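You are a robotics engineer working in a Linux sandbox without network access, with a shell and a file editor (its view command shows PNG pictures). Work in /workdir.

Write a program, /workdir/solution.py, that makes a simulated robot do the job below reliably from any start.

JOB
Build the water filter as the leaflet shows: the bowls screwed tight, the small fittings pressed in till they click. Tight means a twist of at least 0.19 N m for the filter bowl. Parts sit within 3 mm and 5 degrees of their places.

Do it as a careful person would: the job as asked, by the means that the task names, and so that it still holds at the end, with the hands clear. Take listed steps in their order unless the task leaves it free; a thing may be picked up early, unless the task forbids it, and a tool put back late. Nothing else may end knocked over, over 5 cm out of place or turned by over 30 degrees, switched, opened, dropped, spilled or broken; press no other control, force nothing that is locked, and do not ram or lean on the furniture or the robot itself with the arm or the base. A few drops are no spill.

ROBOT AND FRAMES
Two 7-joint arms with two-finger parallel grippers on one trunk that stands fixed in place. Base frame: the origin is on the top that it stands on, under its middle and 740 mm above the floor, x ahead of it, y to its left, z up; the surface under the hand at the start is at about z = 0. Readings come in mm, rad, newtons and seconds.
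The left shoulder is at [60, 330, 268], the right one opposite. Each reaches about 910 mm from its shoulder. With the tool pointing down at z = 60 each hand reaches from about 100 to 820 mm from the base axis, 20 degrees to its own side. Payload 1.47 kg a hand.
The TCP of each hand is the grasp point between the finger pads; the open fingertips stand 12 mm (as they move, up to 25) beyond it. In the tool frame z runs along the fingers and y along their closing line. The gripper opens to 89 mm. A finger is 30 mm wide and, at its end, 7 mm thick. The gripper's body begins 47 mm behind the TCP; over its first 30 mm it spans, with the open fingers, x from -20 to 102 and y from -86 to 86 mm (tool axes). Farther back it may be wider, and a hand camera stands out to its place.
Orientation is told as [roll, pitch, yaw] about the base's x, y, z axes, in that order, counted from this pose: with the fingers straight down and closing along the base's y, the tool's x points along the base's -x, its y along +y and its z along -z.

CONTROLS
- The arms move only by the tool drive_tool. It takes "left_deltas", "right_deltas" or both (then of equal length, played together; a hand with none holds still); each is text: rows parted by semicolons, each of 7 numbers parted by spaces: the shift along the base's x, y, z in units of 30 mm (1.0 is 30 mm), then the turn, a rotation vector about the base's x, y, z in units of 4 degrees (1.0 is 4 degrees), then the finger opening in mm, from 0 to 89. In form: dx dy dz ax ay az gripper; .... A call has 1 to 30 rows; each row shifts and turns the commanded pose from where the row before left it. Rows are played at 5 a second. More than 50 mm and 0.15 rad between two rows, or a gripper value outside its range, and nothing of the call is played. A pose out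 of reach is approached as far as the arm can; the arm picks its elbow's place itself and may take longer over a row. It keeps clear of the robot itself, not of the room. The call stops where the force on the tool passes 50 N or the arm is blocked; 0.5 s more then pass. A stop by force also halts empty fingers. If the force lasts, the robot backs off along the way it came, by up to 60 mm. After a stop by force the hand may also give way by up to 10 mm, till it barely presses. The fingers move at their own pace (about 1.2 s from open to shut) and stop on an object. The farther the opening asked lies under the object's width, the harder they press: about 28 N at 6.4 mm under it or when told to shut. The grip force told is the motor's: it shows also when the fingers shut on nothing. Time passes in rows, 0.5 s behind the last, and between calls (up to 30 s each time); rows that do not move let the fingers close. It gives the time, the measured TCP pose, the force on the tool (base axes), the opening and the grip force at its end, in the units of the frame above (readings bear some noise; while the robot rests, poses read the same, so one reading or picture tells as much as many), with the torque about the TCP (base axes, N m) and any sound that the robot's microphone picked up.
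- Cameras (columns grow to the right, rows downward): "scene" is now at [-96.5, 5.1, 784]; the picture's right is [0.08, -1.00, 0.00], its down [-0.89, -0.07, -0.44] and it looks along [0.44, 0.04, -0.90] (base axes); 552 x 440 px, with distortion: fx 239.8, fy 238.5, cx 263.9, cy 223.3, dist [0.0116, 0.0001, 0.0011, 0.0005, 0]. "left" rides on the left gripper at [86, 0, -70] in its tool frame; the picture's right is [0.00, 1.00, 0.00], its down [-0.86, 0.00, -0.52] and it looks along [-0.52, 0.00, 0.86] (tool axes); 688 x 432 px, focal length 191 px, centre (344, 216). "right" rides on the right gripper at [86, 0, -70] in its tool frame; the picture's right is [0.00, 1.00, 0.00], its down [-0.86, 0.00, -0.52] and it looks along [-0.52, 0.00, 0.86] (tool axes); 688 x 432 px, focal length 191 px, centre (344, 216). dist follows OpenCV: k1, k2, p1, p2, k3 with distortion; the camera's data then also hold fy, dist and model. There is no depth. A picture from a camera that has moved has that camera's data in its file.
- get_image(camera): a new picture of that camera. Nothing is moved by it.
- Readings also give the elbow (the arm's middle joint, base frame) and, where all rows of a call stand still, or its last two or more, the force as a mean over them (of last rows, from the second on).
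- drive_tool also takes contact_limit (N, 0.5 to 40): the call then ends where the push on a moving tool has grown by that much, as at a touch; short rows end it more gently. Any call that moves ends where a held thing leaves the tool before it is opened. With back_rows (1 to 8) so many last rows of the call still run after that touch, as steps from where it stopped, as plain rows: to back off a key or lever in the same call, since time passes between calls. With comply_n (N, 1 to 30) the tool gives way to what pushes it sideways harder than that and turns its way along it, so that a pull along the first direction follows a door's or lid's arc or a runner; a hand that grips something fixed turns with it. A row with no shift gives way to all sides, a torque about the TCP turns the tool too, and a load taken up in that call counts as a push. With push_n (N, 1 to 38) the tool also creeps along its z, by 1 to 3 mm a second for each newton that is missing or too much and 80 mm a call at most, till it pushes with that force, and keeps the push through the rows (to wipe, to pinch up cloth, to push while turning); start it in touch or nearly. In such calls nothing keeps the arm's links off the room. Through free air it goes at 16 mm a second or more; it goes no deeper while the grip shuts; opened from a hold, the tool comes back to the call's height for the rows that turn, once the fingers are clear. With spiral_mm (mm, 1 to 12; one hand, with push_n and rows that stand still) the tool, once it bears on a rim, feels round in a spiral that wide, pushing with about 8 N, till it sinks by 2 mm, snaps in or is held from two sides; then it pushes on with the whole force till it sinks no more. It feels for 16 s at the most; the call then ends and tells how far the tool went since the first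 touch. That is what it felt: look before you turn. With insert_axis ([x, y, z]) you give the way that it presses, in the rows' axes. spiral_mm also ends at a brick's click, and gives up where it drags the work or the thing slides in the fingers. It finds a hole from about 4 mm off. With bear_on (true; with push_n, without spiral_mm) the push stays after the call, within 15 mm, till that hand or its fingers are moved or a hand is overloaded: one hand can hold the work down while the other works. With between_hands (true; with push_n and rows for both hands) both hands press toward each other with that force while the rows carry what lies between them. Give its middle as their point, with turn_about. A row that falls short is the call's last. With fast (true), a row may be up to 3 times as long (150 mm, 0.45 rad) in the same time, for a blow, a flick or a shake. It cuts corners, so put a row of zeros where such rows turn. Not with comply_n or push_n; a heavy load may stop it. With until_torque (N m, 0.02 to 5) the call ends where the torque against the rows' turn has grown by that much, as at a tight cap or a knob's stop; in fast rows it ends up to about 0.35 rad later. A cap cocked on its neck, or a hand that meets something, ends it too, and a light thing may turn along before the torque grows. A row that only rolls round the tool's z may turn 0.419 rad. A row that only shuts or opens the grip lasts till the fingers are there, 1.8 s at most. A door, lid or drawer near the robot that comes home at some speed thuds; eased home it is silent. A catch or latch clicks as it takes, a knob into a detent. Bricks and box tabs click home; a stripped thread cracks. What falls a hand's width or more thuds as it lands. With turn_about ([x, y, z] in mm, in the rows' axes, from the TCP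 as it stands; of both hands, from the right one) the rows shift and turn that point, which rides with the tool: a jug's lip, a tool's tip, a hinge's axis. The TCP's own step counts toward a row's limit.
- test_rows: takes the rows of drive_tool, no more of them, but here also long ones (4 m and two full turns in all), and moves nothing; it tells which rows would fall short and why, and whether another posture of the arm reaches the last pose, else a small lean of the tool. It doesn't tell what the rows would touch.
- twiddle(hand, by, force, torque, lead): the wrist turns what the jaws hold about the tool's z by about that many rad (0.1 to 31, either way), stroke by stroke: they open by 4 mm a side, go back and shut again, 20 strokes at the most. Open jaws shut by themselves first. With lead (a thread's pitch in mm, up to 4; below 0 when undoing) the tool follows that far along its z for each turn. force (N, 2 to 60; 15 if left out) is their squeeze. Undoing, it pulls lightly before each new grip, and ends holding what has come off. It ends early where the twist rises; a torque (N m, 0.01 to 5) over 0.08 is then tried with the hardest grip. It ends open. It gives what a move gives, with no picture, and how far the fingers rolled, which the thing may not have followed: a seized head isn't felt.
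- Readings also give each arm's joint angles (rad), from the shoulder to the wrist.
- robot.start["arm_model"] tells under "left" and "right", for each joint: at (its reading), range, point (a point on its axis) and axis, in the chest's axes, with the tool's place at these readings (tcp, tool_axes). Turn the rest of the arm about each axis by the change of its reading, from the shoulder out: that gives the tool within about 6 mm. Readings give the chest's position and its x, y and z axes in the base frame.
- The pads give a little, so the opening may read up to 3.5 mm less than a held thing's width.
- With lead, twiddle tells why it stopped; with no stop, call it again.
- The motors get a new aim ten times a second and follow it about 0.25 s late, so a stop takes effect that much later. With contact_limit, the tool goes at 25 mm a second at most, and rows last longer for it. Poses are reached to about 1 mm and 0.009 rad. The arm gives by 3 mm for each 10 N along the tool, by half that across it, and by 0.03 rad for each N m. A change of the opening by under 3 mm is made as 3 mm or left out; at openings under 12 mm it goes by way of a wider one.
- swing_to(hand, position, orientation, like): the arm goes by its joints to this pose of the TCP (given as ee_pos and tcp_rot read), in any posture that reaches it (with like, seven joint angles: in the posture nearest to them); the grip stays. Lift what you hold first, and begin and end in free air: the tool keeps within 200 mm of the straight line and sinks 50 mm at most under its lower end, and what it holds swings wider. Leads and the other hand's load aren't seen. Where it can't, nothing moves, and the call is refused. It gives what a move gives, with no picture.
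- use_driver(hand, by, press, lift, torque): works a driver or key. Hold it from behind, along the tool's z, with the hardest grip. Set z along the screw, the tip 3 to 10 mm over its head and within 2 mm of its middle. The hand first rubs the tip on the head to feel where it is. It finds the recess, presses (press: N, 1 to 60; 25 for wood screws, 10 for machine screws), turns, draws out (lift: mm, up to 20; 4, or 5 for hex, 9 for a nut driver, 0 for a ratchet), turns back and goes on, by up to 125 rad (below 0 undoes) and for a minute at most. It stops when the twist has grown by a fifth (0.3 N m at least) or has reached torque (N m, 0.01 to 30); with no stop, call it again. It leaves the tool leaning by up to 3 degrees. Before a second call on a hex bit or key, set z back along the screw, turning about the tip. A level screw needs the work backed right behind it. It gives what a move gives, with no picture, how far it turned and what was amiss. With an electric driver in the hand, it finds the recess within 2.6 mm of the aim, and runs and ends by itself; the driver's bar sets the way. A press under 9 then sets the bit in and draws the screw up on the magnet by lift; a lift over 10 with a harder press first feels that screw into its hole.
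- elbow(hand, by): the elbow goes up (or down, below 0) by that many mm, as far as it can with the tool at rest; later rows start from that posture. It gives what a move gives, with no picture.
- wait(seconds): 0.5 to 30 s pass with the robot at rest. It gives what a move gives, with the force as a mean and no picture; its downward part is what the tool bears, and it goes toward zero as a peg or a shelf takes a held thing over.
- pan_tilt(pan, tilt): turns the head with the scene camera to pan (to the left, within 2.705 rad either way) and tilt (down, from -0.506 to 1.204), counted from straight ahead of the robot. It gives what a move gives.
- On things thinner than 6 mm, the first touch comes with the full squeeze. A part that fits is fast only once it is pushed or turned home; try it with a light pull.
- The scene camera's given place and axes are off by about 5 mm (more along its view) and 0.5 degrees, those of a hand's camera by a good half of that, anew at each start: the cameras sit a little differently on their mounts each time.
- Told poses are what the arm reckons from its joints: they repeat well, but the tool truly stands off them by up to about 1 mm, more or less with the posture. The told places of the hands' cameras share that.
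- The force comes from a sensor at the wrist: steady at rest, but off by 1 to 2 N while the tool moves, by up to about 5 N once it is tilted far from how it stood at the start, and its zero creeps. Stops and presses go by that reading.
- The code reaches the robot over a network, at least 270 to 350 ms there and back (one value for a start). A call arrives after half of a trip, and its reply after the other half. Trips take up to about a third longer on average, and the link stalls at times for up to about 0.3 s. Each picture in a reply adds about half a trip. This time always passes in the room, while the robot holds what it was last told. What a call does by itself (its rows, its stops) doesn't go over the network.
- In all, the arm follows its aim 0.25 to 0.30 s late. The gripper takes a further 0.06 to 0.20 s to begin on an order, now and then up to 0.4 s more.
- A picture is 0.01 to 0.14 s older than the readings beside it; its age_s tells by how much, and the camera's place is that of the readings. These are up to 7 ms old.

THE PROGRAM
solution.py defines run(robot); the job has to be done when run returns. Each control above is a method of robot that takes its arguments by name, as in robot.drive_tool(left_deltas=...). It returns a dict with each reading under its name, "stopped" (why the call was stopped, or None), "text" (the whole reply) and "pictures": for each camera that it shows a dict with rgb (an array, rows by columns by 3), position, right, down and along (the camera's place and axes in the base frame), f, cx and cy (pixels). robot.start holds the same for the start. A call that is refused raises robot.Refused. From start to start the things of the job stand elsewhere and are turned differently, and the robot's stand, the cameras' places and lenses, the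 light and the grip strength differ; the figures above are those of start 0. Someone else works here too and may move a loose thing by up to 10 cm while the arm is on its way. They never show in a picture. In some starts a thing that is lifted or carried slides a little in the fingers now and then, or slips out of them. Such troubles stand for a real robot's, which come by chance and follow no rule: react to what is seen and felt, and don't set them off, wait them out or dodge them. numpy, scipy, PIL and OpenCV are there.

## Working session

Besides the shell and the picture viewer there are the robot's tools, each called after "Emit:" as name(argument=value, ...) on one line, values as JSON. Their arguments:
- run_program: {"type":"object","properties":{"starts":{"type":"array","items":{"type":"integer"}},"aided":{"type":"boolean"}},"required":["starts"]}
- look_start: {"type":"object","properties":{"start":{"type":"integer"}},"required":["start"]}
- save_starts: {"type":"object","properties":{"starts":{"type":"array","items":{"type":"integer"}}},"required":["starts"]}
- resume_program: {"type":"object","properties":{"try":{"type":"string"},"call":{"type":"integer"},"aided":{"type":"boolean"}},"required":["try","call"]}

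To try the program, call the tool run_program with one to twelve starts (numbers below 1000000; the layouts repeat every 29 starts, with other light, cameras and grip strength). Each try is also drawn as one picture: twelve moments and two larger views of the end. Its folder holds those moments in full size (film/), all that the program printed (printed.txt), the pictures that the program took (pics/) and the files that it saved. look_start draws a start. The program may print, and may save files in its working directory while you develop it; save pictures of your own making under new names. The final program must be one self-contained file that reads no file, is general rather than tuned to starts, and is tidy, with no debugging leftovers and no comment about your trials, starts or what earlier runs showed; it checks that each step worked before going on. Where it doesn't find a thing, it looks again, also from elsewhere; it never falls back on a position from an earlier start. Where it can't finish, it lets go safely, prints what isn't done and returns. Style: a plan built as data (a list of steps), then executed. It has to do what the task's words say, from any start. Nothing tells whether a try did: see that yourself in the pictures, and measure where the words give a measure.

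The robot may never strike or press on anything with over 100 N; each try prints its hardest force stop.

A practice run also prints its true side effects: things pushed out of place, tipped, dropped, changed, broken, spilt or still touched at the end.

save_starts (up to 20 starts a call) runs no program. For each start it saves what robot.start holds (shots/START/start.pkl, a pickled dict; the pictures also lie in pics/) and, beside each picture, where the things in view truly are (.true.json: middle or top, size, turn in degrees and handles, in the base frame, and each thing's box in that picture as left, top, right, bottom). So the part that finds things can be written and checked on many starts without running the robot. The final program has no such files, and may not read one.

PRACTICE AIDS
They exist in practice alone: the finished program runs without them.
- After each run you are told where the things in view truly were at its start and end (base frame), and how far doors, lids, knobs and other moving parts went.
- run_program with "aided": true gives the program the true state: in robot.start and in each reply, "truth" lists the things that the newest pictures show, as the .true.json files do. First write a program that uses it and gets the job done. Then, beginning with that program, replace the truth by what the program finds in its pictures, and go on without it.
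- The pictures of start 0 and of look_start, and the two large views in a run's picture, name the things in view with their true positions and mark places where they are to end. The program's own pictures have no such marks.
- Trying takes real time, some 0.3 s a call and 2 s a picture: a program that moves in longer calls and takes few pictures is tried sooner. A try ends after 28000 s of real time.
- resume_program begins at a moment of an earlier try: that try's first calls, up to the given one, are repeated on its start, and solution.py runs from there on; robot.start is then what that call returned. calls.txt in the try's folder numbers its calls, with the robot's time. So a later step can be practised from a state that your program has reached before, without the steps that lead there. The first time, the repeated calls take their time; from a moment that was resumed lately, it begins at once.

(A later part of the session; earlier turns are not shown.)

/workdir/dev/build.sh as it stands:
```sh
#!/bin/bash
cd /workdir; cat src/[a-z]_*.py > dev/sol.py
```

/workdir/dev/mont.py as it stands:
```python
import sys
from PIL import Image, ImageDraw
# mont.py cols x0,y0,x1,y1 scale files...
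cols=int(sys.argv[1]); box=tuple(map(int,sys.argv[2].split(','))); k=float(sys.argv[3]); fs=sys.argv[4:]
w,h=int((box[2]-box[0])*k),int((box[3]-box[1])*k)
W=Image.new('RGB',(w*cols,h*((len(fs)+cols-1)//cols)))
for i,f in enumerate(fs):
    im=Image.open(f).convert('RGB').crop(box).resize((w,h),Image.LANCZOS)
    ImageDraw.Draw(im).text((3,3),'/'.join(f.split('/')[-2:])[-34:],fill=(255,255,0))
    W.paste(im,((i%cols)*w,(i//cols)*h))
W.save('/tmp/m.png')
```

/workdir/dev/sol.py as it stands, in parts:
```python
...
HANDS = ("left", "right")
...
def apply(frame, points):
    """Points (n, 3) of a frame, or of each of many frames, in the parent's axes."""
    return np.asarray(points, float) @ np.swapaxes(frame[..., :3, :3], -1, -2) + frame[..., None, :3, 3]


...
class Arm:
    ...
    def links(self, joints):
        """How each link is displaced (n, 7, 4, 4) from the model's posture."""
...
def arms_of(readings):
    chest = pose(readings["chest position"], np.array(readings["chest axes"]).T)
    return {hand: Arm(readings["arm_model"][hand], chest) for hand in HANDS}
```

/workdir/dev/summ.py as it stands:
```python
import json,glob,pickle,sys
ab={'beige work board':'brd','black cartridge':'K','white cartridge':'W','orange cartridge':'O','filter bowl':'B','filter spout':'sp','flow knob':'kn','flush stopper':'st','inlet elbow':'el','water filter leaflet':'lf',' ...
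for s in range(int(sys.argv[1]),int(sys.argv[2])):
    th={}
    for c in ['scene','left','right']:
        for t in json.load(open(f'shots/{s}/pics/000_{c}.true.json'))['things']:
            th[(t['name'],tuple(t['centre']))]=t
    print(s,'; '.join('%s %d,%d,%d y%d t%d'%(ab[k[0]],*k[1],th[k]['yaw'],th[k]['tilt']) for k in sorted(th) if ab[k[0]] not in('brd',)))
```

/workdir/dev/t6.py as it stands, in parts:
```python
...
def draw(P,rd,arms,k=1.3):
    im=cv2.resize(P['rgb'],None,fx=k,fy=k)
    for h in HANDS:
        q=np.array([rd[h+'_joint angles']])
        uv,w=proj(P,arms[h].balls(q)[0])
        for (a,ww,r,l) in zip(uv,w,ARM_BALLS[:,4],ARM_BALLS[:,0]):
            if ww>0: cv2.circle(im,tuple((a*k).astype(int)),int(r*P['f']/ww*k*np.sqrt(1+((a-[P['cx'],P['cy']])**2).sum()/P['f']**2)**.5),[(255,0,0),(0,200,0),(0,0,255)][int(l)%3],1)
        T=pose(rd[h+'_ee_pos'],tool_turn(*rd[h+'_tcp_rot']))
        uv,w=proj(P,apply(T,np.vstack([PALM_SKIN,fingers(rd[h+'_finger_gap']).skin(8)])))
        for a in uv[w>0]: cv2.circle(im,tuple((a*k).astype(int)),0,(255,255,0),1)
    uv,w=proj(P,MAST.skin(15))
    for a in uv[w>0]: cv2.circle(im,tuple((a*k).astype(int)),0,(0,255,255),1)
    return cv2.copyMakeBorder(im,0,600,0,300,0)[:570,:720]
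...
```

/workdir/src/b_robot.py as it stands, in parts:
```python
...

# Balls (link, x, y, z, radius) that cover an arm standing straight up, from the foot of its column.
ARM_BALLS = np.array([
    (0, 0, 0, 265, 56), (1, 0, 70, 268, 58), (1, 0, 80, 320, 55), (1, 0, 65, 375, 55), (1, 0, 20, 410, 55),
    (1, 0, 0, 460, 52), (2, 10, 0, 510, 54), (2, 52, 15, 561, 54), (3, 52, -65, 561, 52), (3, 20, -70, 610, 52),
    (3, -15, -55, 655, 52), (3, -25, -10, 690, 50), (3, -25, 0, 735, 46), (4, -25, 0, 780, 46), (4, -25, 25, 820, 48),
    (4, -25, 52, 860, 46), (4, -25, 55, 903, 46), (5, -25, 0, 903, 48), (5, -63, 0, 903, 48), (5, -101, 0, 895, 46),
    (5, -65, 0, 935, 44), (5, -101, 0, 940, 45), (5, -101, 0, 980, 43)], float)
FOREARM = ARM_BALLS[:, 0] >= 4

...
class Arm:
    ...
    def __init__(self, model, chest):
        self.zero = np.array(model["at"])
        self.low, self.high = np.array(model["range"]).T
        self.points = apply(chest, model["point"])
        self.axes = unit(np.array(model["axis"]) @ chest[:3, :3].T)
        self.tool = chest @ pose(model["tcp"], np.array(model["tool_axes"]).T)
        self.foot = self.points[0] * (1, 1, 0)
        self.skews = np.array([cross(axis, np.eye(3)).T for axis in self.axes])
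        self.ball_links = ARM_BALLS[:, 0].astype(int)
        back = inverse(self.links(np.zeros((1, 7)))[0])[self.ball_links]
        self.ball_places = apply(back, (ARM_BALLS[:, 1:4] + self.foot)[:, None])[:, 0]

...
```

View /workdir/start0/pics/000_scene.png

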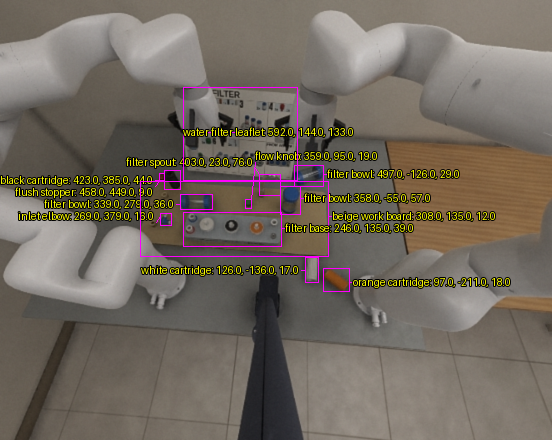

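```bash
cd /workdir; cat dev/lib.py; cat dev/e7.py; cat dev/e8.py; ls runs/004_start0 runs/005_start0 runs/007_start15 runs/010_start22; python dev/summ.py 0 29; cat shots/0/pics/000_scene.true.json | head -c 3000
```

```text
import numpy as np, cv2, time, pickle, os
from scipy.spatial.transform import Rotation as Rot
R0=np.diag([-1.,1.,-1.])
def rpy2R(r): return Rot.from_euler('xyz',r).as_matrix()@R0
def R2rpy(R): return Rot.from_matrix(R@R0).as_euler('xyz')
def rv(v): return Rot.from_rotvec(v).as_matrix()
def Rd(r=0,p=0,y=0): return rpy2R(np.radians([r,p,y]))
class B:
    def __init__(s,robot):
        s.r=robot; s.last=robot.start; s.n=0
        s.g={h:min(89,robot.start[h+'_finger_gap']) for h in('left','right')}
    def pose(s,h): return np.array(s.last[h+'_ee_pos'],float),rpy2R(s.last[h+'_tcp_rot'])
    def upd(s,x):
        if 'left_ee_pos' in x: s.last=x
        return x
    def move(s,h,p=None,R=None,g=None,step=35,astep=0.12,**kw):
        p0,R0_=s.pose(h)
        p=p0 if p is None else np.array(p,float); R=R0_ if R is None else R
        if g is not None: s.g[h]=g
        d=p-p0; w=Rot.from_matrix(R@R0_.T).as_rotvec()
        n=max(1,int(np.ceil(max(np.linalg.norm(d)/step,np.linalg.norm(w)/astep))))
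        row=' '.join('%.4f'%v for v in [*(d/n/30),*(np.degrees(w)/n/4),s.g[h]])
        while n>0:
            k=min(n,30); n-=k
            x=s.upd(s.r.drive_tool(**{h+'_deltas':';'.join([row]*k)},**kw))
            if x['stopped']: print('STOP',x['stopped']); break
        return x
    def pic(s,c,name):
        x=s.r.get_image(camera=c); P=x['pictures'][c]
        pickle.dump(dict(P=P,truth=x.get('truth'),read={k:v for k,v in s.last.items() if k not in('pictures',)}),open(name+'.pkl','wb'))
        cv2.imwrite(name+'.png',P['rgb'][:,:,::-1]); return P
import sys; sys.path.insert(0,'/workdir/dev')
from e4 import *
import e4
def best_q(A,p,R,q0):
    rng=np.random.default_rng(0); out=[]
    for k in range(30):
        q=np.array([np.arctan2(p[1]-A.pt[0][1],p[0]-60)*A.ax[0][2],-.3,0,2,0,1.3,rng.uniform(-3,3)])+rng.normal(size=7)*0.4
        q=np.clip(q,A.lim[:,0],A.lim[:,1])
        for _ in range(10):
            qn=A.step(q,p,R,it=1); d=qn-q; q=q+d*min(1,0.5/abs(d).max())
        q=A.step(q,p,R,it=6); f=A.fk(q)
        if np.linalg.norm(f[0]-p)<1 and Rot.from_matrix(f[1]@R.T).magnitude()<.01:
            m=np.minimum(q-A.lim[:,0],A.lim[:,1]-q).min()
            out.append((-min(m,.6)*3+0.03*np.abs(q-q0).sum()+.3*abs(q[2]),tuple(q)))
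    return np.array(min(out)[1])
e4.best_q=best_q
class D(C):
    def __init__(s,r):
        C.__init__(s,r); s.cmd={h:C.pose(s,h) for h in('left','right')}
    def sync(s,h): s.cmd[h]=C.pose(s,h)
    def pose(s,h): return s.cmd[h]
    def meas(s,h): return C.pose(s,h)
    def move(s,h,p=None,R=None,**k):
        x=C.move(s,h,p,R,**k); p0,R0_=s.cmd[h]
        s.cmd[h]=(p0 if p is None else np.array(p,float),R0_ if R is None else R)
        if x['stopped'] or 'push_n' in k: s.sync(h)
        return x
    def swing(s,h,p,R): C.swing(s,h,p,R); s.cmd[h]=(np.array(p,float),R)
    def still(s,tag,h,n=2,**k):
        x=C.still(s,tag,h,n,**k); s.sync(h); return x
    def show(s,tag,h,x,t0=None):
        extra=[l[:150] for l in x['text'].split('\n') if not any(l.startswith(k) for k in('time','left_','right_','chest','head','left joints','right joints','stopped in'))]
        print(tag,x['time'],x[h+'_ee_pos'],np.degrees(x[h+'_tcp_rot']).round(1),'F',x[h+'_ft_force'],'M',x[h+'_moment'],x[h+'_finger_gap'],extra or '',flush=True)
    def where(s,name):
        return [np.array(t['centre']) for t in s.r.get_image(camera='scene')['truth'] if name in t['name']][0]
    def truth(s,*names,cam='scene'):
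        x=s.r.get_image(camera=cam)
        print('   T',[(t['name'][-6:],t['centre'],t['yaw'],t['tilt']) for t in x['truth'] if any(n in t['name'] for n in names)],flush=True)
    def ramp(s,h,name,maxd=22):
        p=s.pose(h)[0].copy()
        for k in range(maxd):
            p[2]-=1; x=s.mv('r%.0f'%p[2],h,p)
            if x[h+'_ft_force'][2]>33: break
        s.truth(name,'base',cam=h)
import sys; sys.path.insert(0,'/workdir/dev')
from e7 import *
def run(robot):
    s=int(os.getcwd().split('start')[-1]); b=D(robot)
    base=[np.array(t['centre']) for t in robot.start['truth'] if 'base' in t['name']][0]*[1,1,0]
    if s==22:
        h='right'; b.swing('left',[250,560,330],Rd(0,0,0))
        b.swing(h,[308,260,170],Rd(0,0,-90)); b.pic(h,'a'); print(b.where('elbow'))
        b.mv('d',h,[308,260,54],g=52); b.mv('c',h,g=25); b.mv('u',h,[308,260,120]); b.pic(h,'b')
        t=base+[12,142,100]; b.mv('o',h,t+[0,0,20]); b.mv('o',h,t); b.pic(h,'c'); b.truth('elbow',cam=h)
        b.ramp(h,'elbow'); name='elbow'
    if s==13:
        h='left'; b.swing('right',[250,-500,330],Rd(0,0,0))
        k=b.where('knob'); b.swing('left',[250,560,330],Rd(0,0,0)); h='right'
        R=Rd(0,0,180)
        b.swing(h,k+[0,0,170],R); k=b.where('knob'); b.mv('o',h,k+[0,0,170]); b.pic(h,'a')
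        b.mv('d',h,k+[0,0,19],g=42); b.mv('c',h,g=15); b.mv('u',h,k+[0,0,170]); b.pic(h,'b')
        t=base+[-22,-142,92]; b.swing(h,t+[0,0,90],Rd(0,0,90)); b.mv('o',h,t); b.pic(h,'c'); b.truth('knob',cam=h)
        b.ramp(h,'knob'); name='knob'
    if s==27:
        h='left'; b.swing('right',[250,-500,330],Rd(0,0,0)); R=Rd(0,0,-90)
        p=np.array([403,36,140.]); b.swing(h,p+[0,0,100],R); b.pic(h,'a'); print(b.where('spout'))
        b.mv('d',h,p,g=40); b.mv('c',h,g=0); b.truth('spout',cam=h); b.mv('u',h,p+[0,0,100]); b.pic(h,'b'); b.truth('spout',cam=h)
        t=base+[22-14,-142,200]; b.swing(h,t+[0,0,50],Rd(0,0,180)); b.mv('o',h,t); b.pic(h,'c'); b.truth('spout',cam=h)
        b.swing('right',[246,-150,130],Rot.from_euler('x',35,degrees=True).as_matrix()@Rd(0,0,90)); b.pic('right','side')
        b.still('spiral',h,2,push_n=8,spiral_mm=6); b.truth('spout',cam=h); b.pic('right','side2')
        b.ramp(h,'spout'); name='spout'
    p,R=b.pose(h); m=b.meas(h)[0]
    b.mv('relax',h,m); b.pic(h,'d')
    for k in range(4):
        b.mv('pull',h,m+[0,0,1.5*(k+1)])
        if b.last[h+'_ft_force'][2]<-6: break
    b.truth(name,'base',cam=h); b.mv('relax',h,m)
    b.mv('twist',h,R=rv([0,0,.08])@R); b.truth(name,'base',cam=h); b.mv('twist',h,R=R)
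    b.mv('open',h,g=50); b.mv('up',h,m+[0,0,80]); b.truth(name,'base',cam=h); b.pic(h,'e')
runs/004_start0:
K.pkl
K.png
W.pkl
W.png
baseL.pkl
baseL.png
baseL2.pkl
baseL2.png
baseM.pkl
baseM.png
baseM2.pkl
baseM2.png
baseR.pkl
baseR.png
baseR2.pkl
baseR2.png
bowl.pkl
bowl.png
calls.txt
el.pkl
el.png
el2.pkl
el2.png
film
film.png
kn.pkl
kn.png
pics
printed.txt
solution.py
sp.pkl
sp.png
st.pkl
st.png

runs/005_start0:
b0.pkl
b0.png
b1.pkl
b1.png
b2.pkl
b2.png
b3.pkl
b3.png
b4.pkl
b4.png
b5.pkl
b5.png
b6.pkl
b6.png
b7.pkl
b7.png
b8.pkl
b8.png
calls.txt
film
film.png
g0.pkl
g0.png
g1.pkl
g1.png
g2.pkl
g2.png
g3.pkl
g3.png
g4.pkl
g4.png
pics
printed.txt
solution.py

runs/007_start15:
calls.txt
done_k.pkl
done_k.png
film
film.png
held_k.pkl
held_k.png
over_k.pkl
over_k.png
pics
printed.txt
solution.py
tight.pkl
tight.png

runs/010_start22:
a.pkl
a.png
b.pkl
b.png
c.pkl
c.png
calls.txt
d.pkl
d.png
e.pkl
e.png
film
film.png
pics
printed.txt
solution.py
0 K 423,385,44 y-19 t0; base 246,135,39 y-90 t0; B 339,279,36 y94 t90; B 358,-55,57 y-90 t0; B 497,-126,29 y26 t90; sp 403,23,76 y0 t4; kn 359,95,19 y31 t0; st 458,449,9 y102 t90; el 269,379,16 y19 t90; O 97,-211,18 y145 t90; lf 592,144,133 y-92 t0; W 126,-136,17 y-93 t90
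1 K 220,240,44 y-48 t0; base 246,35,39 y-90 t0; B 306,-293,36 y-90 t100; B 358,-155,57 y-90 t0; B 403,224,36 y-132 t90; sp 403,-77,76 y0 t4; kn 350,-22,19 y144 t0; st 308,364,17 y-166 t90; el 323,296,16 y146 t90; O 170,-350,17 y170 t90; lf 567,134,133 y-88 t0; W 250,-222,44 y-140 t0
2 K 191,240,44 y-34 t0; base 246,35,39 y-90 t0; B 286,-260,36 y-28 t90; B 382,105,36 y25 t90; B 399,215,36 y1 t90; sp 403,-77,76 y0 t4; kn 414,13,19 y-99 t0; st 217,470,10 y-97 t90; el 435,281,16 y21 t90; O 139,-230,18 y-93 t90; lf 581,105,133 y-90 t0; W 243,-175,44 y-37 t0
3 K 139,410,17 y-107 t90; base 246,135,39 y-90 t0; B 404,-77,36 y140 t90; B 406,329,36 y-28 t90; B 421,-191,37 y-90 t101; sp 403,23,76 y0 t4; kn 343,53,19 y90 t0; st 123,494,10 y149 t90; el 251,379,16 y31 t90; O 306,-179,44 y136 t0; lf 595,71,133 y-88 t0; W 135,-147,18 y96 t90
4 K 187,308,44 y179 t0; base 246,35,39 y-90 t0; B 344,-276,36 y-90 t89; B 346,98,36 y-83 t90; B 354,255,36 y12 t90; sp 403,-77,76 y0 t4; kn 428,33,19 y82 t0; st 340,359,18 y60 t91; el 451,319,13 y-30 t112; O 226,-277,44 y-170 t0; lf 586,17,133 y-86 t0; W 127,-158,17 y-97 t90
5 K 279,287,44 y167 t0; base 246,35,39 y-90 t0; B 341,206,36 y-101 t90; B 362,-269,36 y-76 t90; B 365,-163,36 y96 t90; sp 403,-77,76 y0 t4; kn 359,79,19 y149 t0; st 461,366,9 y5 t90; el 395,294,16 y88 t90; O 127,-242,17 y87 t90; lf 595,61,133 y-91 t0; W 262,-184,44 y171 t0
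6 K 198,317,44 y47 t0; base 246,85,39 y-90 t0; B 290,-295,31 y30 t94; B 380,182,36 y-116 t90; B 405,90,36 y0 t89; sp 403,-27,76 y0 t4; kn 327,-47,19 y-21 t0; st 402,374,18 y-123 t90; el 460,324,8 y159 t90; O 229,-300,17 y-3 t90; lf 553,85,133 y-90 t0; W 124,-127,17 y-86 t90
7 K 318,358,44 y-158 t0; base 246,85,39 y-90 t0; B 358,-105,57 y-90 t0; B 358,275,57 y-90 t0; B 378,-242,37 y-90 t101; sp 403,-27,76 y0 t4; kn 327,154,19 y-36 t0; st 311,402,18 y-119 t90; el 433,330,16 y74 t90; O 270,-309,17 y3 t90; lf 585,128,133 y-93 t0; W 127,21,17 y-98 t90
8 K 314,284,44 y83 t0; base 246,35,39 y-90 t0; B 267,-182,36 y-26 t90; B 391,214,36 y-45 t90; B 437,-289,35 y-18 t89; sp 403,-77,76 y0 t4; kn 424,12,19 y116 t0; st 361,360,18 y113 t91; el 169,232,12 y168 t90; O 247,-293,44 y75 t0; lf 593,42,133 y-91 t0; W 119,-208,17 y90 t90
9 K 130,194,44 y-21 t0; base 196,-15,39 y-90 t0; B 299,49,36 y-29 t90; B 308,-205,57 y-90 t0; B 349,-326,36 y-2 t90; sp 353,-127,76 y0 t4; kn 354,-22,19 y-85 t0; st 167,273,18 y100 t90; el 198,227,16 y152 t90; O 205,-304,44 y-66 t0; lf 545,-36,133 y-96 t0; W 200,-229,44 y-7 t0
10 K 121,124,17 y179 t90; base 246,35,39 y-90 t0; B 320,-249,36 y93 t90; B 344,54,36 y-99 t90; B 358,-155,57 y-90 t0; sp 403,-77,76 y0 t4; kn 358,255,19 y137 t0; st 238,346,18 y-144 t90; el 186,235,16 y-122 t90; O 197,-262,44 y-27 t0; lf 578,41,133 y-92 t0; W 485,-193,17 y-83 t90
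11 K 265,280,44 y50 t0; base 246,35,39 y-90 t0; B 341,187,36 y93 t90; B 344,-25,36 y-87 t90; B 428,-257,36 y0 t89; sp 403,-77,76 y0 t4; kn 414,169,19 y93 t0; st 418,387,10 y116 t90; el 410,275,16 y-34 t90; O 312,-264,44 y163 t0; lf 588,111,133 y-90 t0; W 211,-179,44 y-169 t0
12 K 290,241,44 y87 t0; base 196,-15,39 y-90 t0; B 296,-328,36 y-90 t91; B 308,-205,57 y-90 t0; B 353,132,36 y66 t90; sp 353,-127,76 y0 t4; kn 343,39,19 y-102 t0; st 287,286,18 y-24 t90; el 136,189,16 y-155 t90; O 383,-313,44 y117 t0; lf 547,-28,133 y-91 t0; W 133,-241,44 y111 t0
13 K 185,349,44 y0 t0; base 246,85,39 y-90 t0; B 362,246,36 y44 t90; B 390,103,36 y-76 t90; B 407,-220,36 y0 t89; sp 403,-27,76 y0 t4; kn 273,294,19 y166 t0; st 307,382,18 y95 t90; el 452,329,11 y0 t69; O 240,-228,44 y-146 t0; lf 556,69,133 y-91 t0; W 129,109,17 y172 t90
14 K 226,294,44 y105 t0; base 246,35,39 y-90 t0; B 291,-349,28 y-141 t90; B 358,-155,57 y-90 t0; B 396,188,36 y-125 t90; sp 403,-77,76 y0 t4; kn 406,29,19 y26 t0; st 428,385,9 y39 t90; el 415,282,16 y-19 t90; O 225,-343,17 y-165 t90; lf 588,-15,133 y-87 t0; W 210,-195,44 y-126 t0
15 K 193,283,44 y-95 t0; base 246,35,39 y-90 t0; B 358,-155,57 y-90 t0; B 371,-280,36 y-90 t89; B 391,239,36 y48 t90; sp 403,-77,76 y0 t4; kn 348,124,19 y-29 t0; st 418,314,17 y-73 t90; el 193,234,16 y25 t90; O 290,-290,44 y-101 t0; lf 580,8,133 y-96 t0; W 228,-180,44 y-90 t0
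16 K 335,350,44 y-56 t0; base 246,85,39 y-90 t0; B 358,275,57 y-90 t0; B 368,-249,35 y-90 t88; B 379,78,36 y-88 t90; sp 403,-27,76 y0 t4; kn 368,192,19 y167 t0; st 331,411,18 y114 t91; el 454,326,12 y36 t90; O 270,-297,17 y96 t90; lf 561,36,133 y-93 t0; W 127,-172,17 y174 t90
17 K 223,307,44 y-120 t0; base 196,35,39 y-90 t0; B 291,-165,36 y170 t90; B 308,-294,36 y-90 t89; B 359,216,36 y0 t89; sp 353,-77,76 y0 t4; kn 328,-1,19 y-147 t0; st 350,407,10 y-78 t90; el 338,286,16 y-18 t90; O 214,-272,44 y-177 t0; lf 526,-28,133 y-89 t0; W 185,-211,44 y-54 t0
18 K 347,266,44 y-30 t0; base 246,35,39 y-90 t0; B 348,-112,36 y-177 t90; B 381,-253,36 y-90 t90; B 403,38,36 y-1 t90; sp 403,-77,76 y0 t4; kn 326,189,19 y-117 t0; st 350,383,16 y92 t180; el 424,315,16 y-84 t90; O 212,-342,17 y-87 t90; lf 581,124,133 y-86 t0; W 290,-217,44 y168 t0
19 K 456,303,36 y-93 t0; base 246,35,39 y-90 t0; B 322,-340,31 y-146 t94; B 344,182,36 y-104 t90; B 398,-165,36 y-19 t90; sp 403,-77,76 y0 t4; kn 333,22,19 y28 t0; st 368,345,17 y-120 t90; el 383,269,16 y-166 t90; O 264,-351,17 y-164 t90; lf 566,42,133 y-87 t0; W 130,-218,17 y81 t90
20 K 185,243,44 y19 t0; base 246,35,39 y-90 t0; B 212,-256,36 y176 t90; B 365,42,36 y-54 t90; B 367,135,36 y3 t90; sp 403,-77,76 y0 t4; kn 342,-20,19 y-7 t0; st 291,355,18 y148 t90; el 434,280,16 y-20 t90; O 292,-251,44 y-96 t0; lf 601,7,133 y-91 t0; W 228,-180,44 y-90 t0
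21 K 129,187,44 y47 t0; base 196,-15,39 y-90 t0; B 283,-361,34 y-31 t97; B 295,-62,36 y-108 t90; B 308,-205,57 y-90 t0; sp 353,-127,76 y0 t4; kn 373,71,19 y83 t0; st 306,336,16 y123 t180; el 153,262,16 y94 t90; O 347,-325,44 y89 t0; lf 544,51,133 y-82 t0; W 446,-276,17 y90 t90
22 K 274,214,44 y-5 t0; base 196,-15,39 y-90 t0; B 176,-301,36 y-90 t90; B 307,55,36 y-94 t90; B 346,138,36 y145 t90; sp 353,-127,76 y0 t4; kn 291,-134,19 y-118 t0; st 322,376,10 y91 t90; el 308,260,30 y-90 t0; O 240,-337,44 y173 t0; lf 532,35,133 y-83 t0; W 75,-98,17 y0 t90
23 K 301,307,44 y-50 t0; base 246,35,39 y-90 t0; B 358,-155,57 y-90 t0; B 360,205,36 y145 t90; B 413,-271,36 y45 t90; sp 403,-77,76 y0 t4; kn 386,-8,19 y-28 t0; st 474,334,10 y-34 t90; el 163,268,12 y-167 t90; O 192,-274,44 y-131 t0; lf 574,73,133 y-94 t0; W 186,-180,44 y-13 t0
24 K 221,262,44 y160 t0; base 246,35,39 y-90 t0; B 298,-278,36 y-59 t91; B 372,18,36 y-56 t90; B 395,174,36 y-1 t90; sp 403,-77,76 y0 t4; kn 361,-77,19 y10 t0; st 331,337,18 y-57 t90; el 421,303,16 y-109 t90; O 207,-343,17 y92 t90; lf 592,12,133 y-92 t0; W 217,-199,44 y174 t0
25 K 225,323,44 y98 t0; base 246,85,39 y-90 t0; B 291,291,36 y150 t90; B 358,-105,57 y-90 t0; B 394,-212,36 y-163 t90; sp 403,-27,76 y0 t4; kn 373,279,19 y-2 t0; el 372,339,16 y-159 t90; O 282,-298,17 y-4 t90; lf 581,183,133 y-88 t0; W 282,-192,44 y-10 t0
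26 K 127,256,18 y89 t90; base 246,35,39 y-90 t0; B 269,255,36 y35 t90; B 299,-173,36 y167 t90; B 304,-264,36 y-159 t90; sp 403,-77,76 y0 t4; kn 336,138,19 y94 t0; st 387,380,10 y164 t90; el 187,290,16 y-167 t90; O 486,-253,17 y-94 t90; lf 587,34,133 y-91 t0; W 216,-237,44 y-24 t0
27 K 203,359,44 y-180 t0; base 246,135,39 y-90 t0; B 358,-55,57 y-90 t0; B 358,156,36 y10 t90; B 419,-156,36 y-1 t91; sp 403,23,76 y0 t4; kn 423,208,19 y164 t0; st 292,415,18 y-2 t90; el 440,402,12 y33 t90; O 130,-231,17 y41 t90; lf 553,116,133 y-90 t0; W 281,-130,44 y138 t0
28 K 376,269,44 y80 t0; base 246,35,39 y-90 t0; B 358,-245,57 y-90 t0; B 358,-155,57 y-90 t0; B 384,40,36 y169 t90; sp 403,-77,76 y0 t4; kn 401,162,19 y-169 t0; st 462,370,16 y17 t180; el 173,262,14 y178 t90; O 199,-254,44 y-99 t0; lf 571,82,133 y-89 t0; W 228,-180,44 y-90 t0
{"time_s": 0.0, "things": [{"name": "white cartridge", "centre": [126.0, -136.0, 17.0], "size": [35.0, 35.0, 72.0], "yaw": -93.0, "tilt": 90, "foot_top_z": [-6.0, 41.0], "box": [305, 257, 318, 282]}, {"name": "black cartridge", "centre": [423.0, 385.0, 44.0], "size": [35.0, 35.0, 72.0], "yaw": -19.0, "tilt": 0, "foot_top_z": [8.0, 80.0], "box": [164, 170, 180, 189]}, {"name": "orange cartridge", "centre": [97.0, -211.0, 18.0], "size": [35.0, 35.0, 72.0], "yaw": 145.0, "tilt": 90, "foot_top_z": [-5.0, 41.0], "box": [323, 268, 349, 291]}, {"name": "filter bowl", "centre": [339.0, 279.0, 36.0], "size": [57.0, 57.0, 98.0], "yaw": 94.0, "tilt": 90, "foot_top_z": [7.0, 65.0], "box": [180, 194, 212, 209]}, {"name": "filter bowl", "centre": [358.0, -55.0, 57.0], "size": [57.0, 57.0, 98.0], "yaw": -90.0, "tilt": 0, "foot_top_z": [8.0, 106.0], "box": [280, 186, 300, 214]}, {"name": "filter bowl", "centre": [497.0, -126.0, 29.0], "size": [57.0, 57.0, 98.0], "yaw":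 26.0, "tilt": 90, "foot_top_z": [-7.0, 64.0], "box": [294, 165, 323, 186]}, {"name": "filter spout", "centre": [403.0, 23.0, 76.0], "size": [20.0, 67.0, 134.0], "yaw": 0.0, "tilt": 4, "foot_top_z": [7.0, 145.0], "box": [259, 174, 280, 195]}, {"name": "inlet elbow", "centre": [269.0, 379.0, 16.0], "size": [16.0, 36.0, 40.0], "yaw": 19.0, "tilt": 90, "foot_top_z": [8.0, 24.0], "box": [160, 213, 171, 225]}, {"name": "flush stopper", "centre": [458.0, 449.0, 9.0], "size": [19.0, 19.0, 32.0], "yaw": 102.0, "tilt": 90, "foot_top_z": [-2.0, 21.0], "box": [159, 173, 164, 181]}, {"name": "flow knob", "centre": [359.0, 95.0, 19.0], "size": [26.0, 26.0, 22.0], "yaw": 31.0, "tilt": 0, "foot_top_z": [8.0, 30.0], "box": [245, 199, 251, 208]}, {"name": "water filter leaflet", "centre": [592.0, 144.0, 133.0], "size": [420.0, 193.0, 265.0], "yaw": -92.0, "tilt": 0, "foot_top_z": [0.0, 265.0], "box": [183, 87, 297, 180]}, {"name": "beige work board", "centre": [308.0, 135.0, 12.0], "size": [660.0, 260.0, 24.0], "yaw": -90.0, "tilt": 0, "foot_top_z": [0.0, 24.0], "box": [140, 181, 328, 256]}, {"name": "filter base", "centre": [246.0, 135.0, 39.0], "size": [330.0, 96.0, 62.0], "yaw": -90.0, "tilt": 0, "foot_top_z": [8.0, 70.0], "box": [183, 212, 281, 246]}]}
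```

```bash
cd /workdir; python dev/mont.py 2 0,0,688,432 1.3 start0/pics/000_left.png shots/5/pics/000_right.png runs/004_start0/baseM.png runs/004_start0/bowl.png runs/004_start0/el.png runs/004_start0/sp.png
```

```text
(no output)
```

View /tmp/m.png

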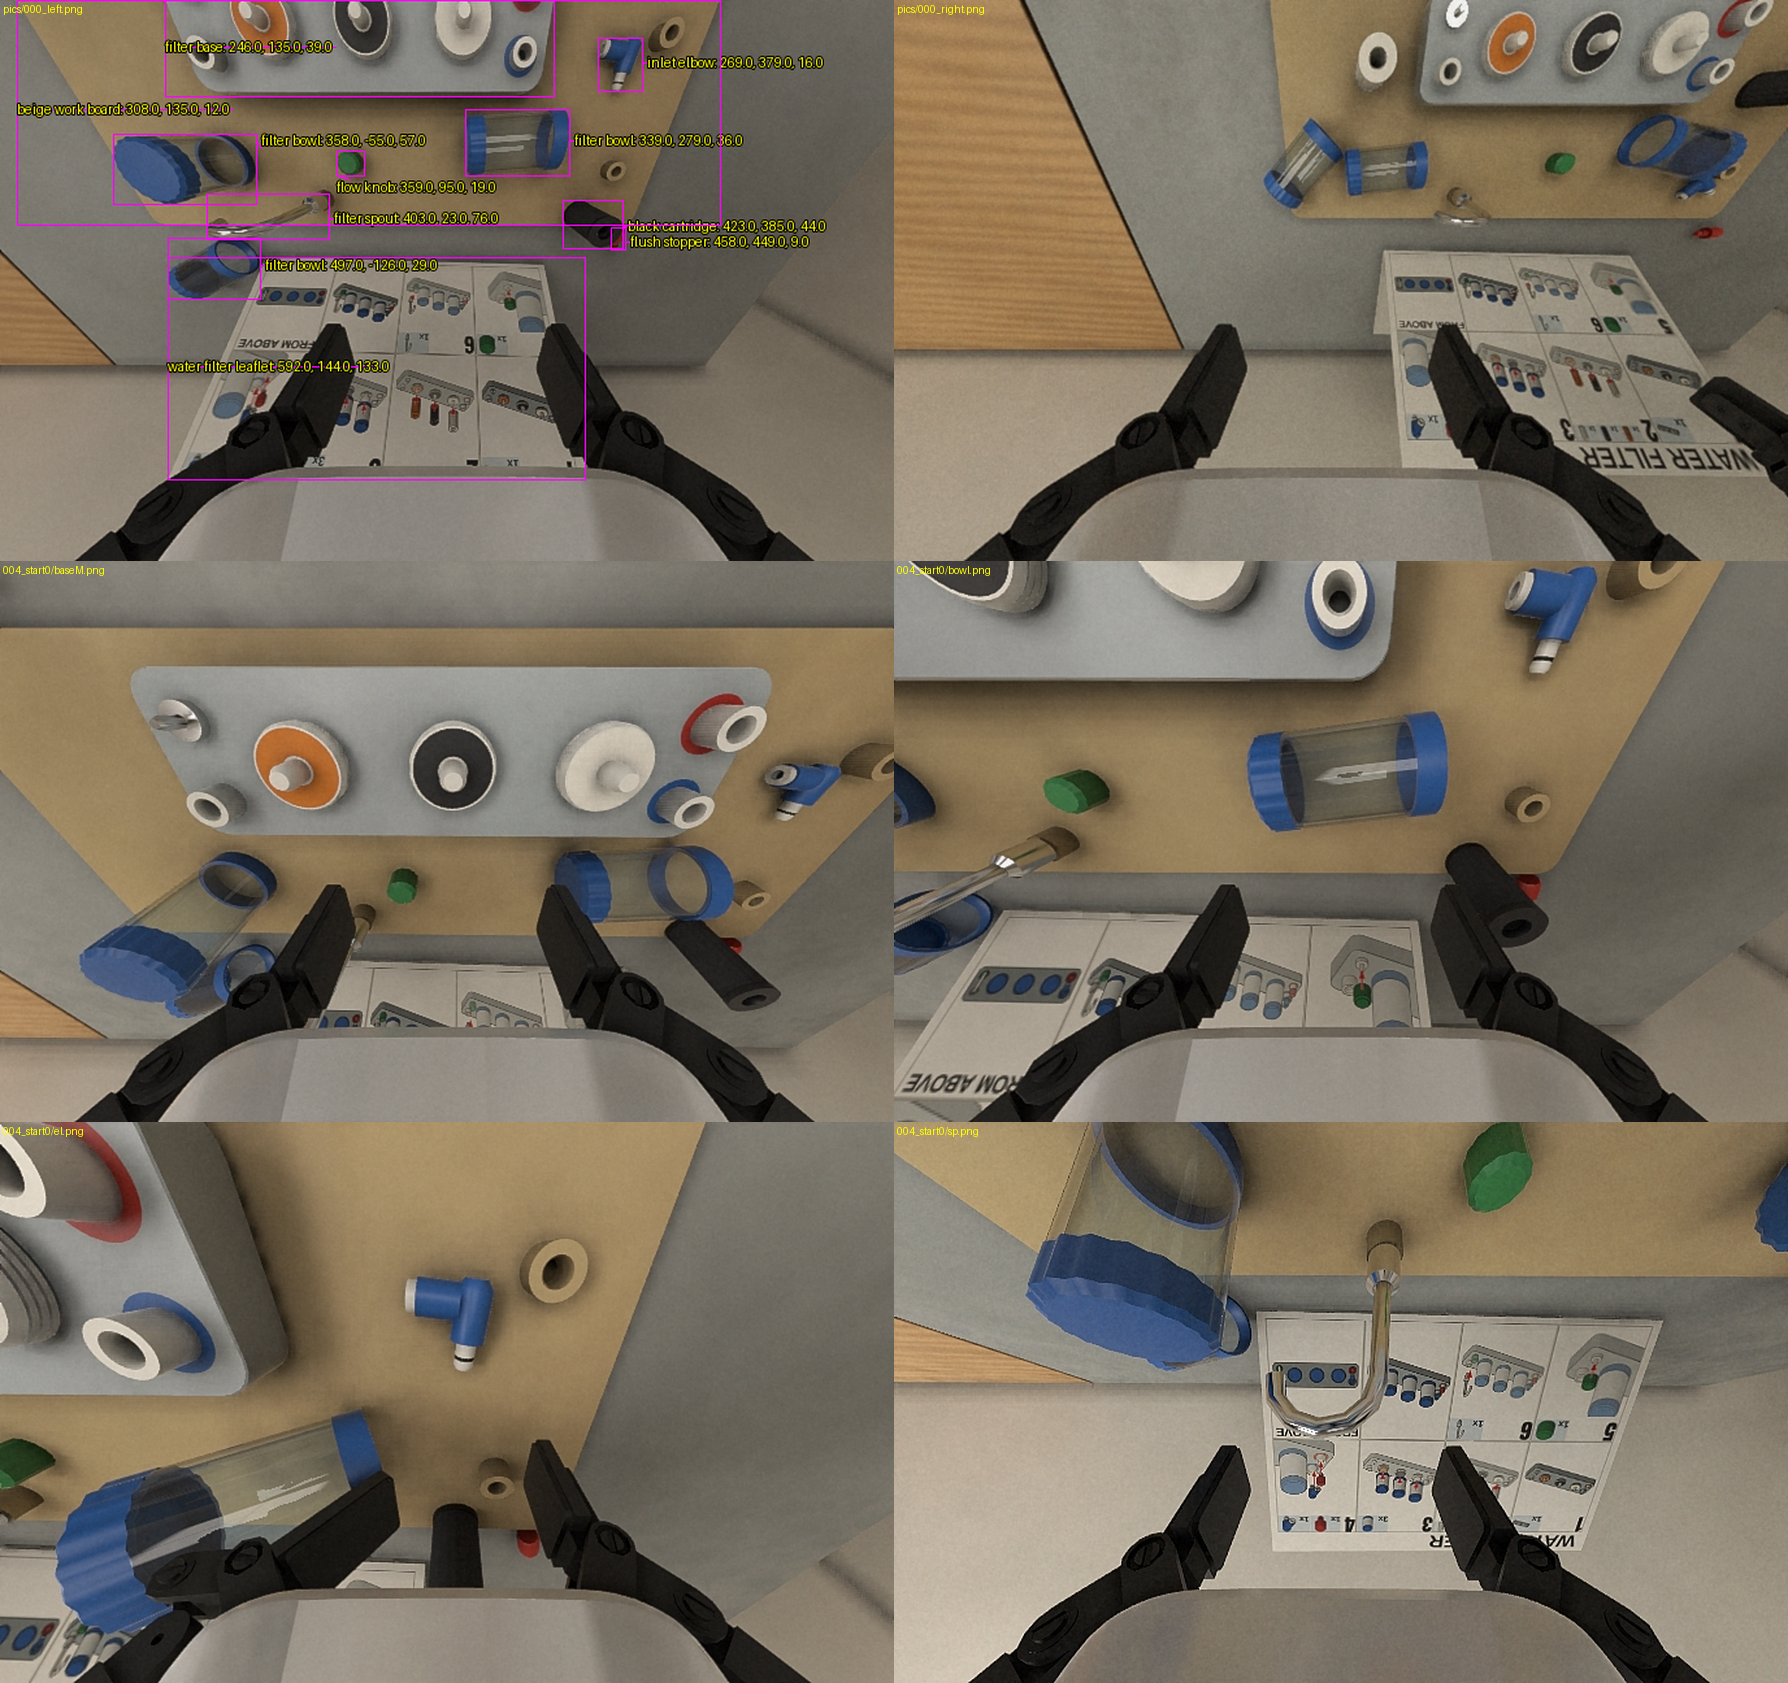

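```bash
cd /workdir; python - <<'E'
import re
s=open('src/b_robot.py').read()
old=s[s.index("ARM_BALLS = np.array(["):s.index("FOREARM =")]
new='''ARM_BALLS = np.array([
    (0, 0, 0, 265, 56), (1, 0, -70, 268, 58), (1, 0, -80, 320, 55), (1, 0, -65, 375, 55), (1, 0, -20, 410, 55),
    (1, 0, 0, 460, 52), (2, 10, 0, 510, 54), (2, 52, -15, 561, 54), (3, 52, 65, 561, 52), (3, 20, 70, 610, 52),
    (3, -15, 55, 655, 52), (3, -25, 10, 690, 50), (3, -25, 0, 735, 46), (4, -25, 0, 780, 46), (4, -25, -25, 820, 48),
    (4, -25, -52, 860, 46), (4, -25, -55, 903, 46), (5, -25, 0, 903, 48), (5, -63, 0, 903, 48), (5, -101, 0, 895, 46),
    (5, -65, 0, 935, 44), (5, -101, 0, 940, 45), (5, -101, 0, 980, 43)], float)
'''
open('src/b_robot.py','w').write(s.replace(old,new))
E
bash dev/build.sh; cd dev; python t6.py | tail -3
```

```text
 [ 0.85 -0.13 -0.33  2.7   0.72  0.73 -2.2 ]
 [ 1.87 -0.87 -1.54  2.71 -0.62  0.69 -1.22]] 0.003777742385864258
19 [False False  True False False False False  True  True False  True] 0.009593725204467773
```

View /tmp/m.png

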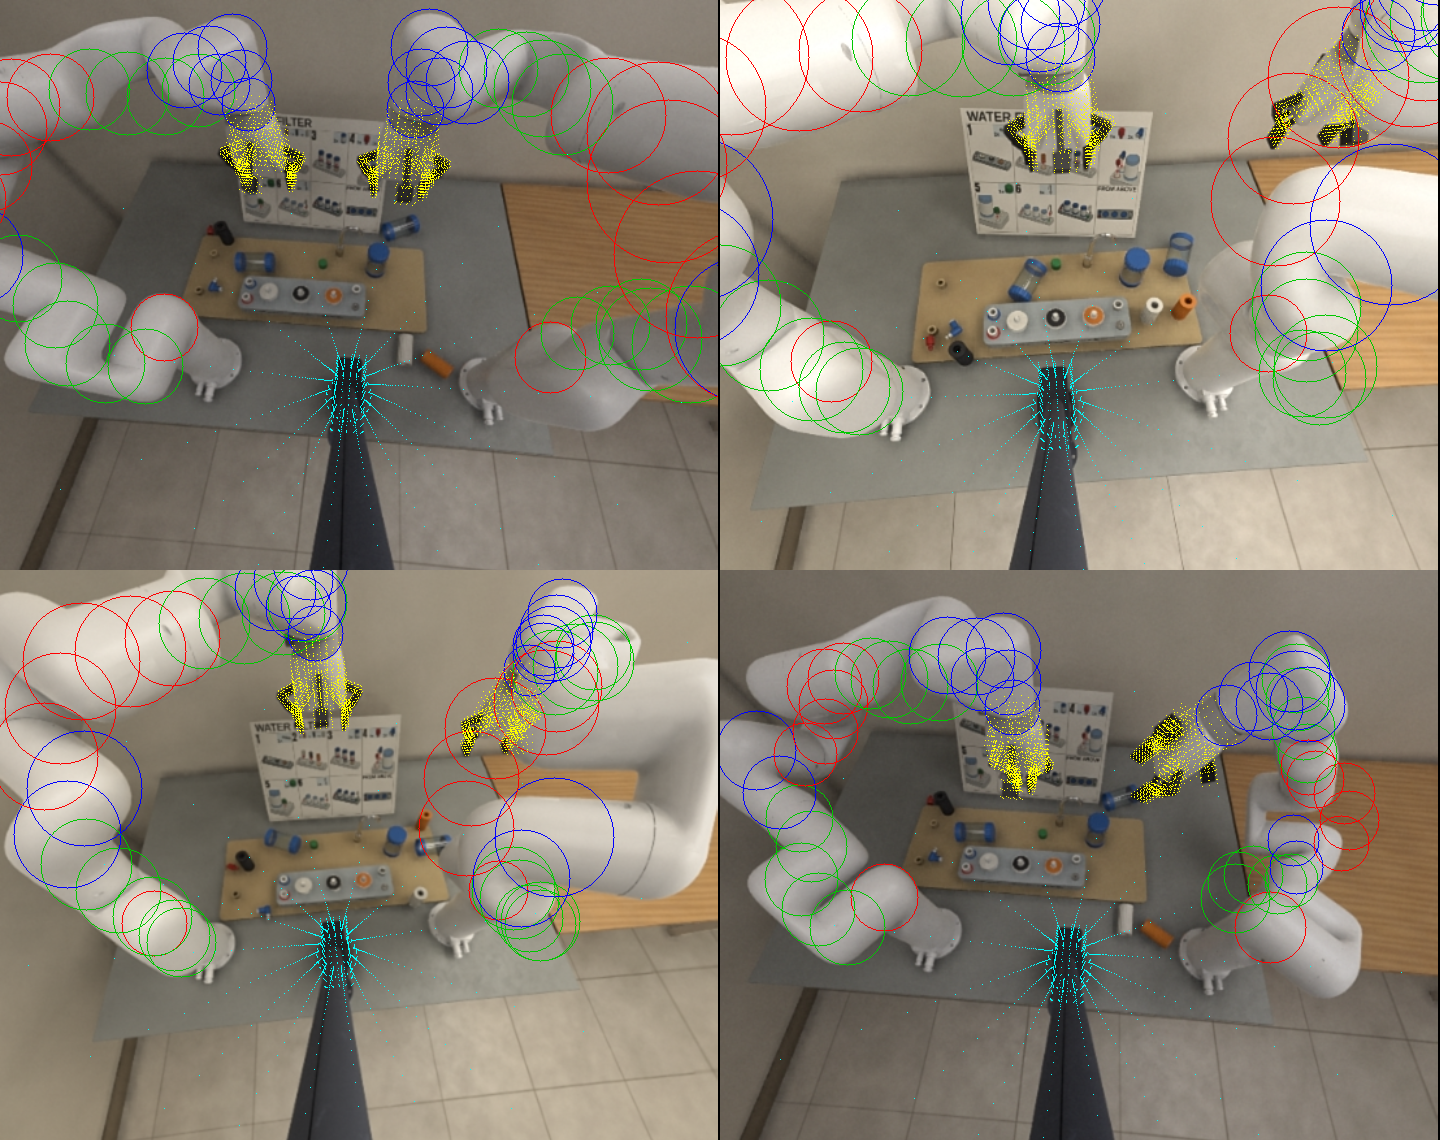

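```bash
cd /workdir/dev; python - <<'E'
from sol import *
import pickle
np.set_printoptions(precision=2,suppress=True,linewidth=150)
d=pickle.load(open('../shots/0/start.pkl','rb')); arms=arms_of(d)
for h in HANDS:
    a=arms[h]; L=a.links(np.zeros((1,7)))[0]
    print(h,a.foot)
    for k in range(7): print(k,apply(L[k],a.points[k][None])[0]-a.foot, L[k][:3,:3]@a.axes[k],a.low[k],a.high[k])
    print(L[6]@a.tool)
E
```

```text
left [ 59.97 330.02   0.  ]
0 [  0.    0.  268.1] [ 0.  0. -1.] -3.05433 3.05433
1 [  0.    0.  268.1] [-0.  1. -0.] -2.02458 2.05949
2 [ -0.04  -0.02 561.12] [ 0. -0. -1.] -3.05433 3.05433
3 [ 52.57  -0.02 561.11] [-0.  1. -0.] -0.05236 3.15905
4 [-24.96  -0.08 903.52] [ 0. -0. -1.] -3.05433 3.05433
5 [-24.96  -0.08 903.52] [-0.  1. -0.] -1.65806 3.10669
6 [-101.04   -0.1  1000.58] [ 0.  0. -1.] -3.05433 3.05433
[[  -1.      0.     -0.    -41.08]
 [  -0.     -1.     -0.    329.91]
 [  -0.      0.      1.   1150.38]
 [   0.      0.      0.      1.  ]]
right [  60.23 -329.98    0.  ]
0 [  0.    0.  268.1] [0. 0. 1.] -3.05433 3.05433
1 [ -0.   -0.  268.1] [-0.  1. -0.] -2.02458 2.05949
2 [  0.     0.04 561.1 ] [-0. -0.  1.] -3.05433 3.05433
3 [ 52.48   0.07 561.13] [-0.  1. -0.] -0.05236 3.15905
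4 [-25.04  -0.04 903.59] [-0. -0.  1.] -3.05433 3.05433
5 [-25.04  -0.04 903.59] [-0.  1.  0.] -1.65806 3.10669
6 [-101.05   -0.1  1000.6 ] [-0. -0.  1.] -3.05433 3.05433
[[  -1.      0.     -0.    -40.84]
 [  -0.     -1.     -0.   -330.09]
 [  -0.     -0.      1.   1150.4 ]
 [   0.      0.      0.      1.  ]]
```

```bash
cd /workdir; python - <<'E'
s=open('src/b_robot.py').read()
old=s[s.index("# Balls (link"):s.index("FOREARM =")]
new='''# Balls (link, x, y, z, radius) that cover the right arm standing straight up; the left one is its mirror image.
ARM_BALLS = np.array([
    (0, 0, 0, 265, 56), (1, 0, 70, 268, 58), (1, 0, 80, 320, 55), (1, 0, 65, 375, 55), (1, 0, 20, 410, 55),
    (1, 0, 0, 460, 52), (2, 10, 0, 510, 54), (2, 52, 15, 561, 54), (3, 52, -65, 561, 52), (3, 20, -70, 610, 52),
    (3, -15, -55, 655, 52), (3, -25, -10, 690, 50), (3, -25, 0, 735, 46), (4, -25, 0, 780, 46), (4, -25, -25, 820, 48),
    (4, -25, -52, 860, 46), (4, -25, -55, 903, 46), (5, -25, 0, 903, 48), (5, -63, 0, 903, 48), (5, -101, 0, 895, 46),
    (5, -65, 0, 935, 44), (5, -101, 0, 940, 45), (5, -101, 0, 980, 43)], float)
'''
s=s.replace(old,new)
s=s.replace("self.ball_places = apply(back, (ARM_BALLS[:, 1:4] + self.foot)[:, None])[:, 0]","upright = ARM_BALLS[:, 1:4] * (1, np.sign(self.axes[0, 2]), 1) + self.foot\n        self.ball_places = apply(back, upright[:, None])[:, 0]")
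open('src/b_robot.py','w').write(s)
E
bash dev/build.sh; cd dev; sed -i 's/^    uv,w=proj(P,MAST.skin(15))/    uv,w=proj(P,MAST[:2].skin(15))/' t6.py; python t6.py | tail -1
```

```text
19 [False False  True False False False False  True  True False  True] 0.019006729125976562
```

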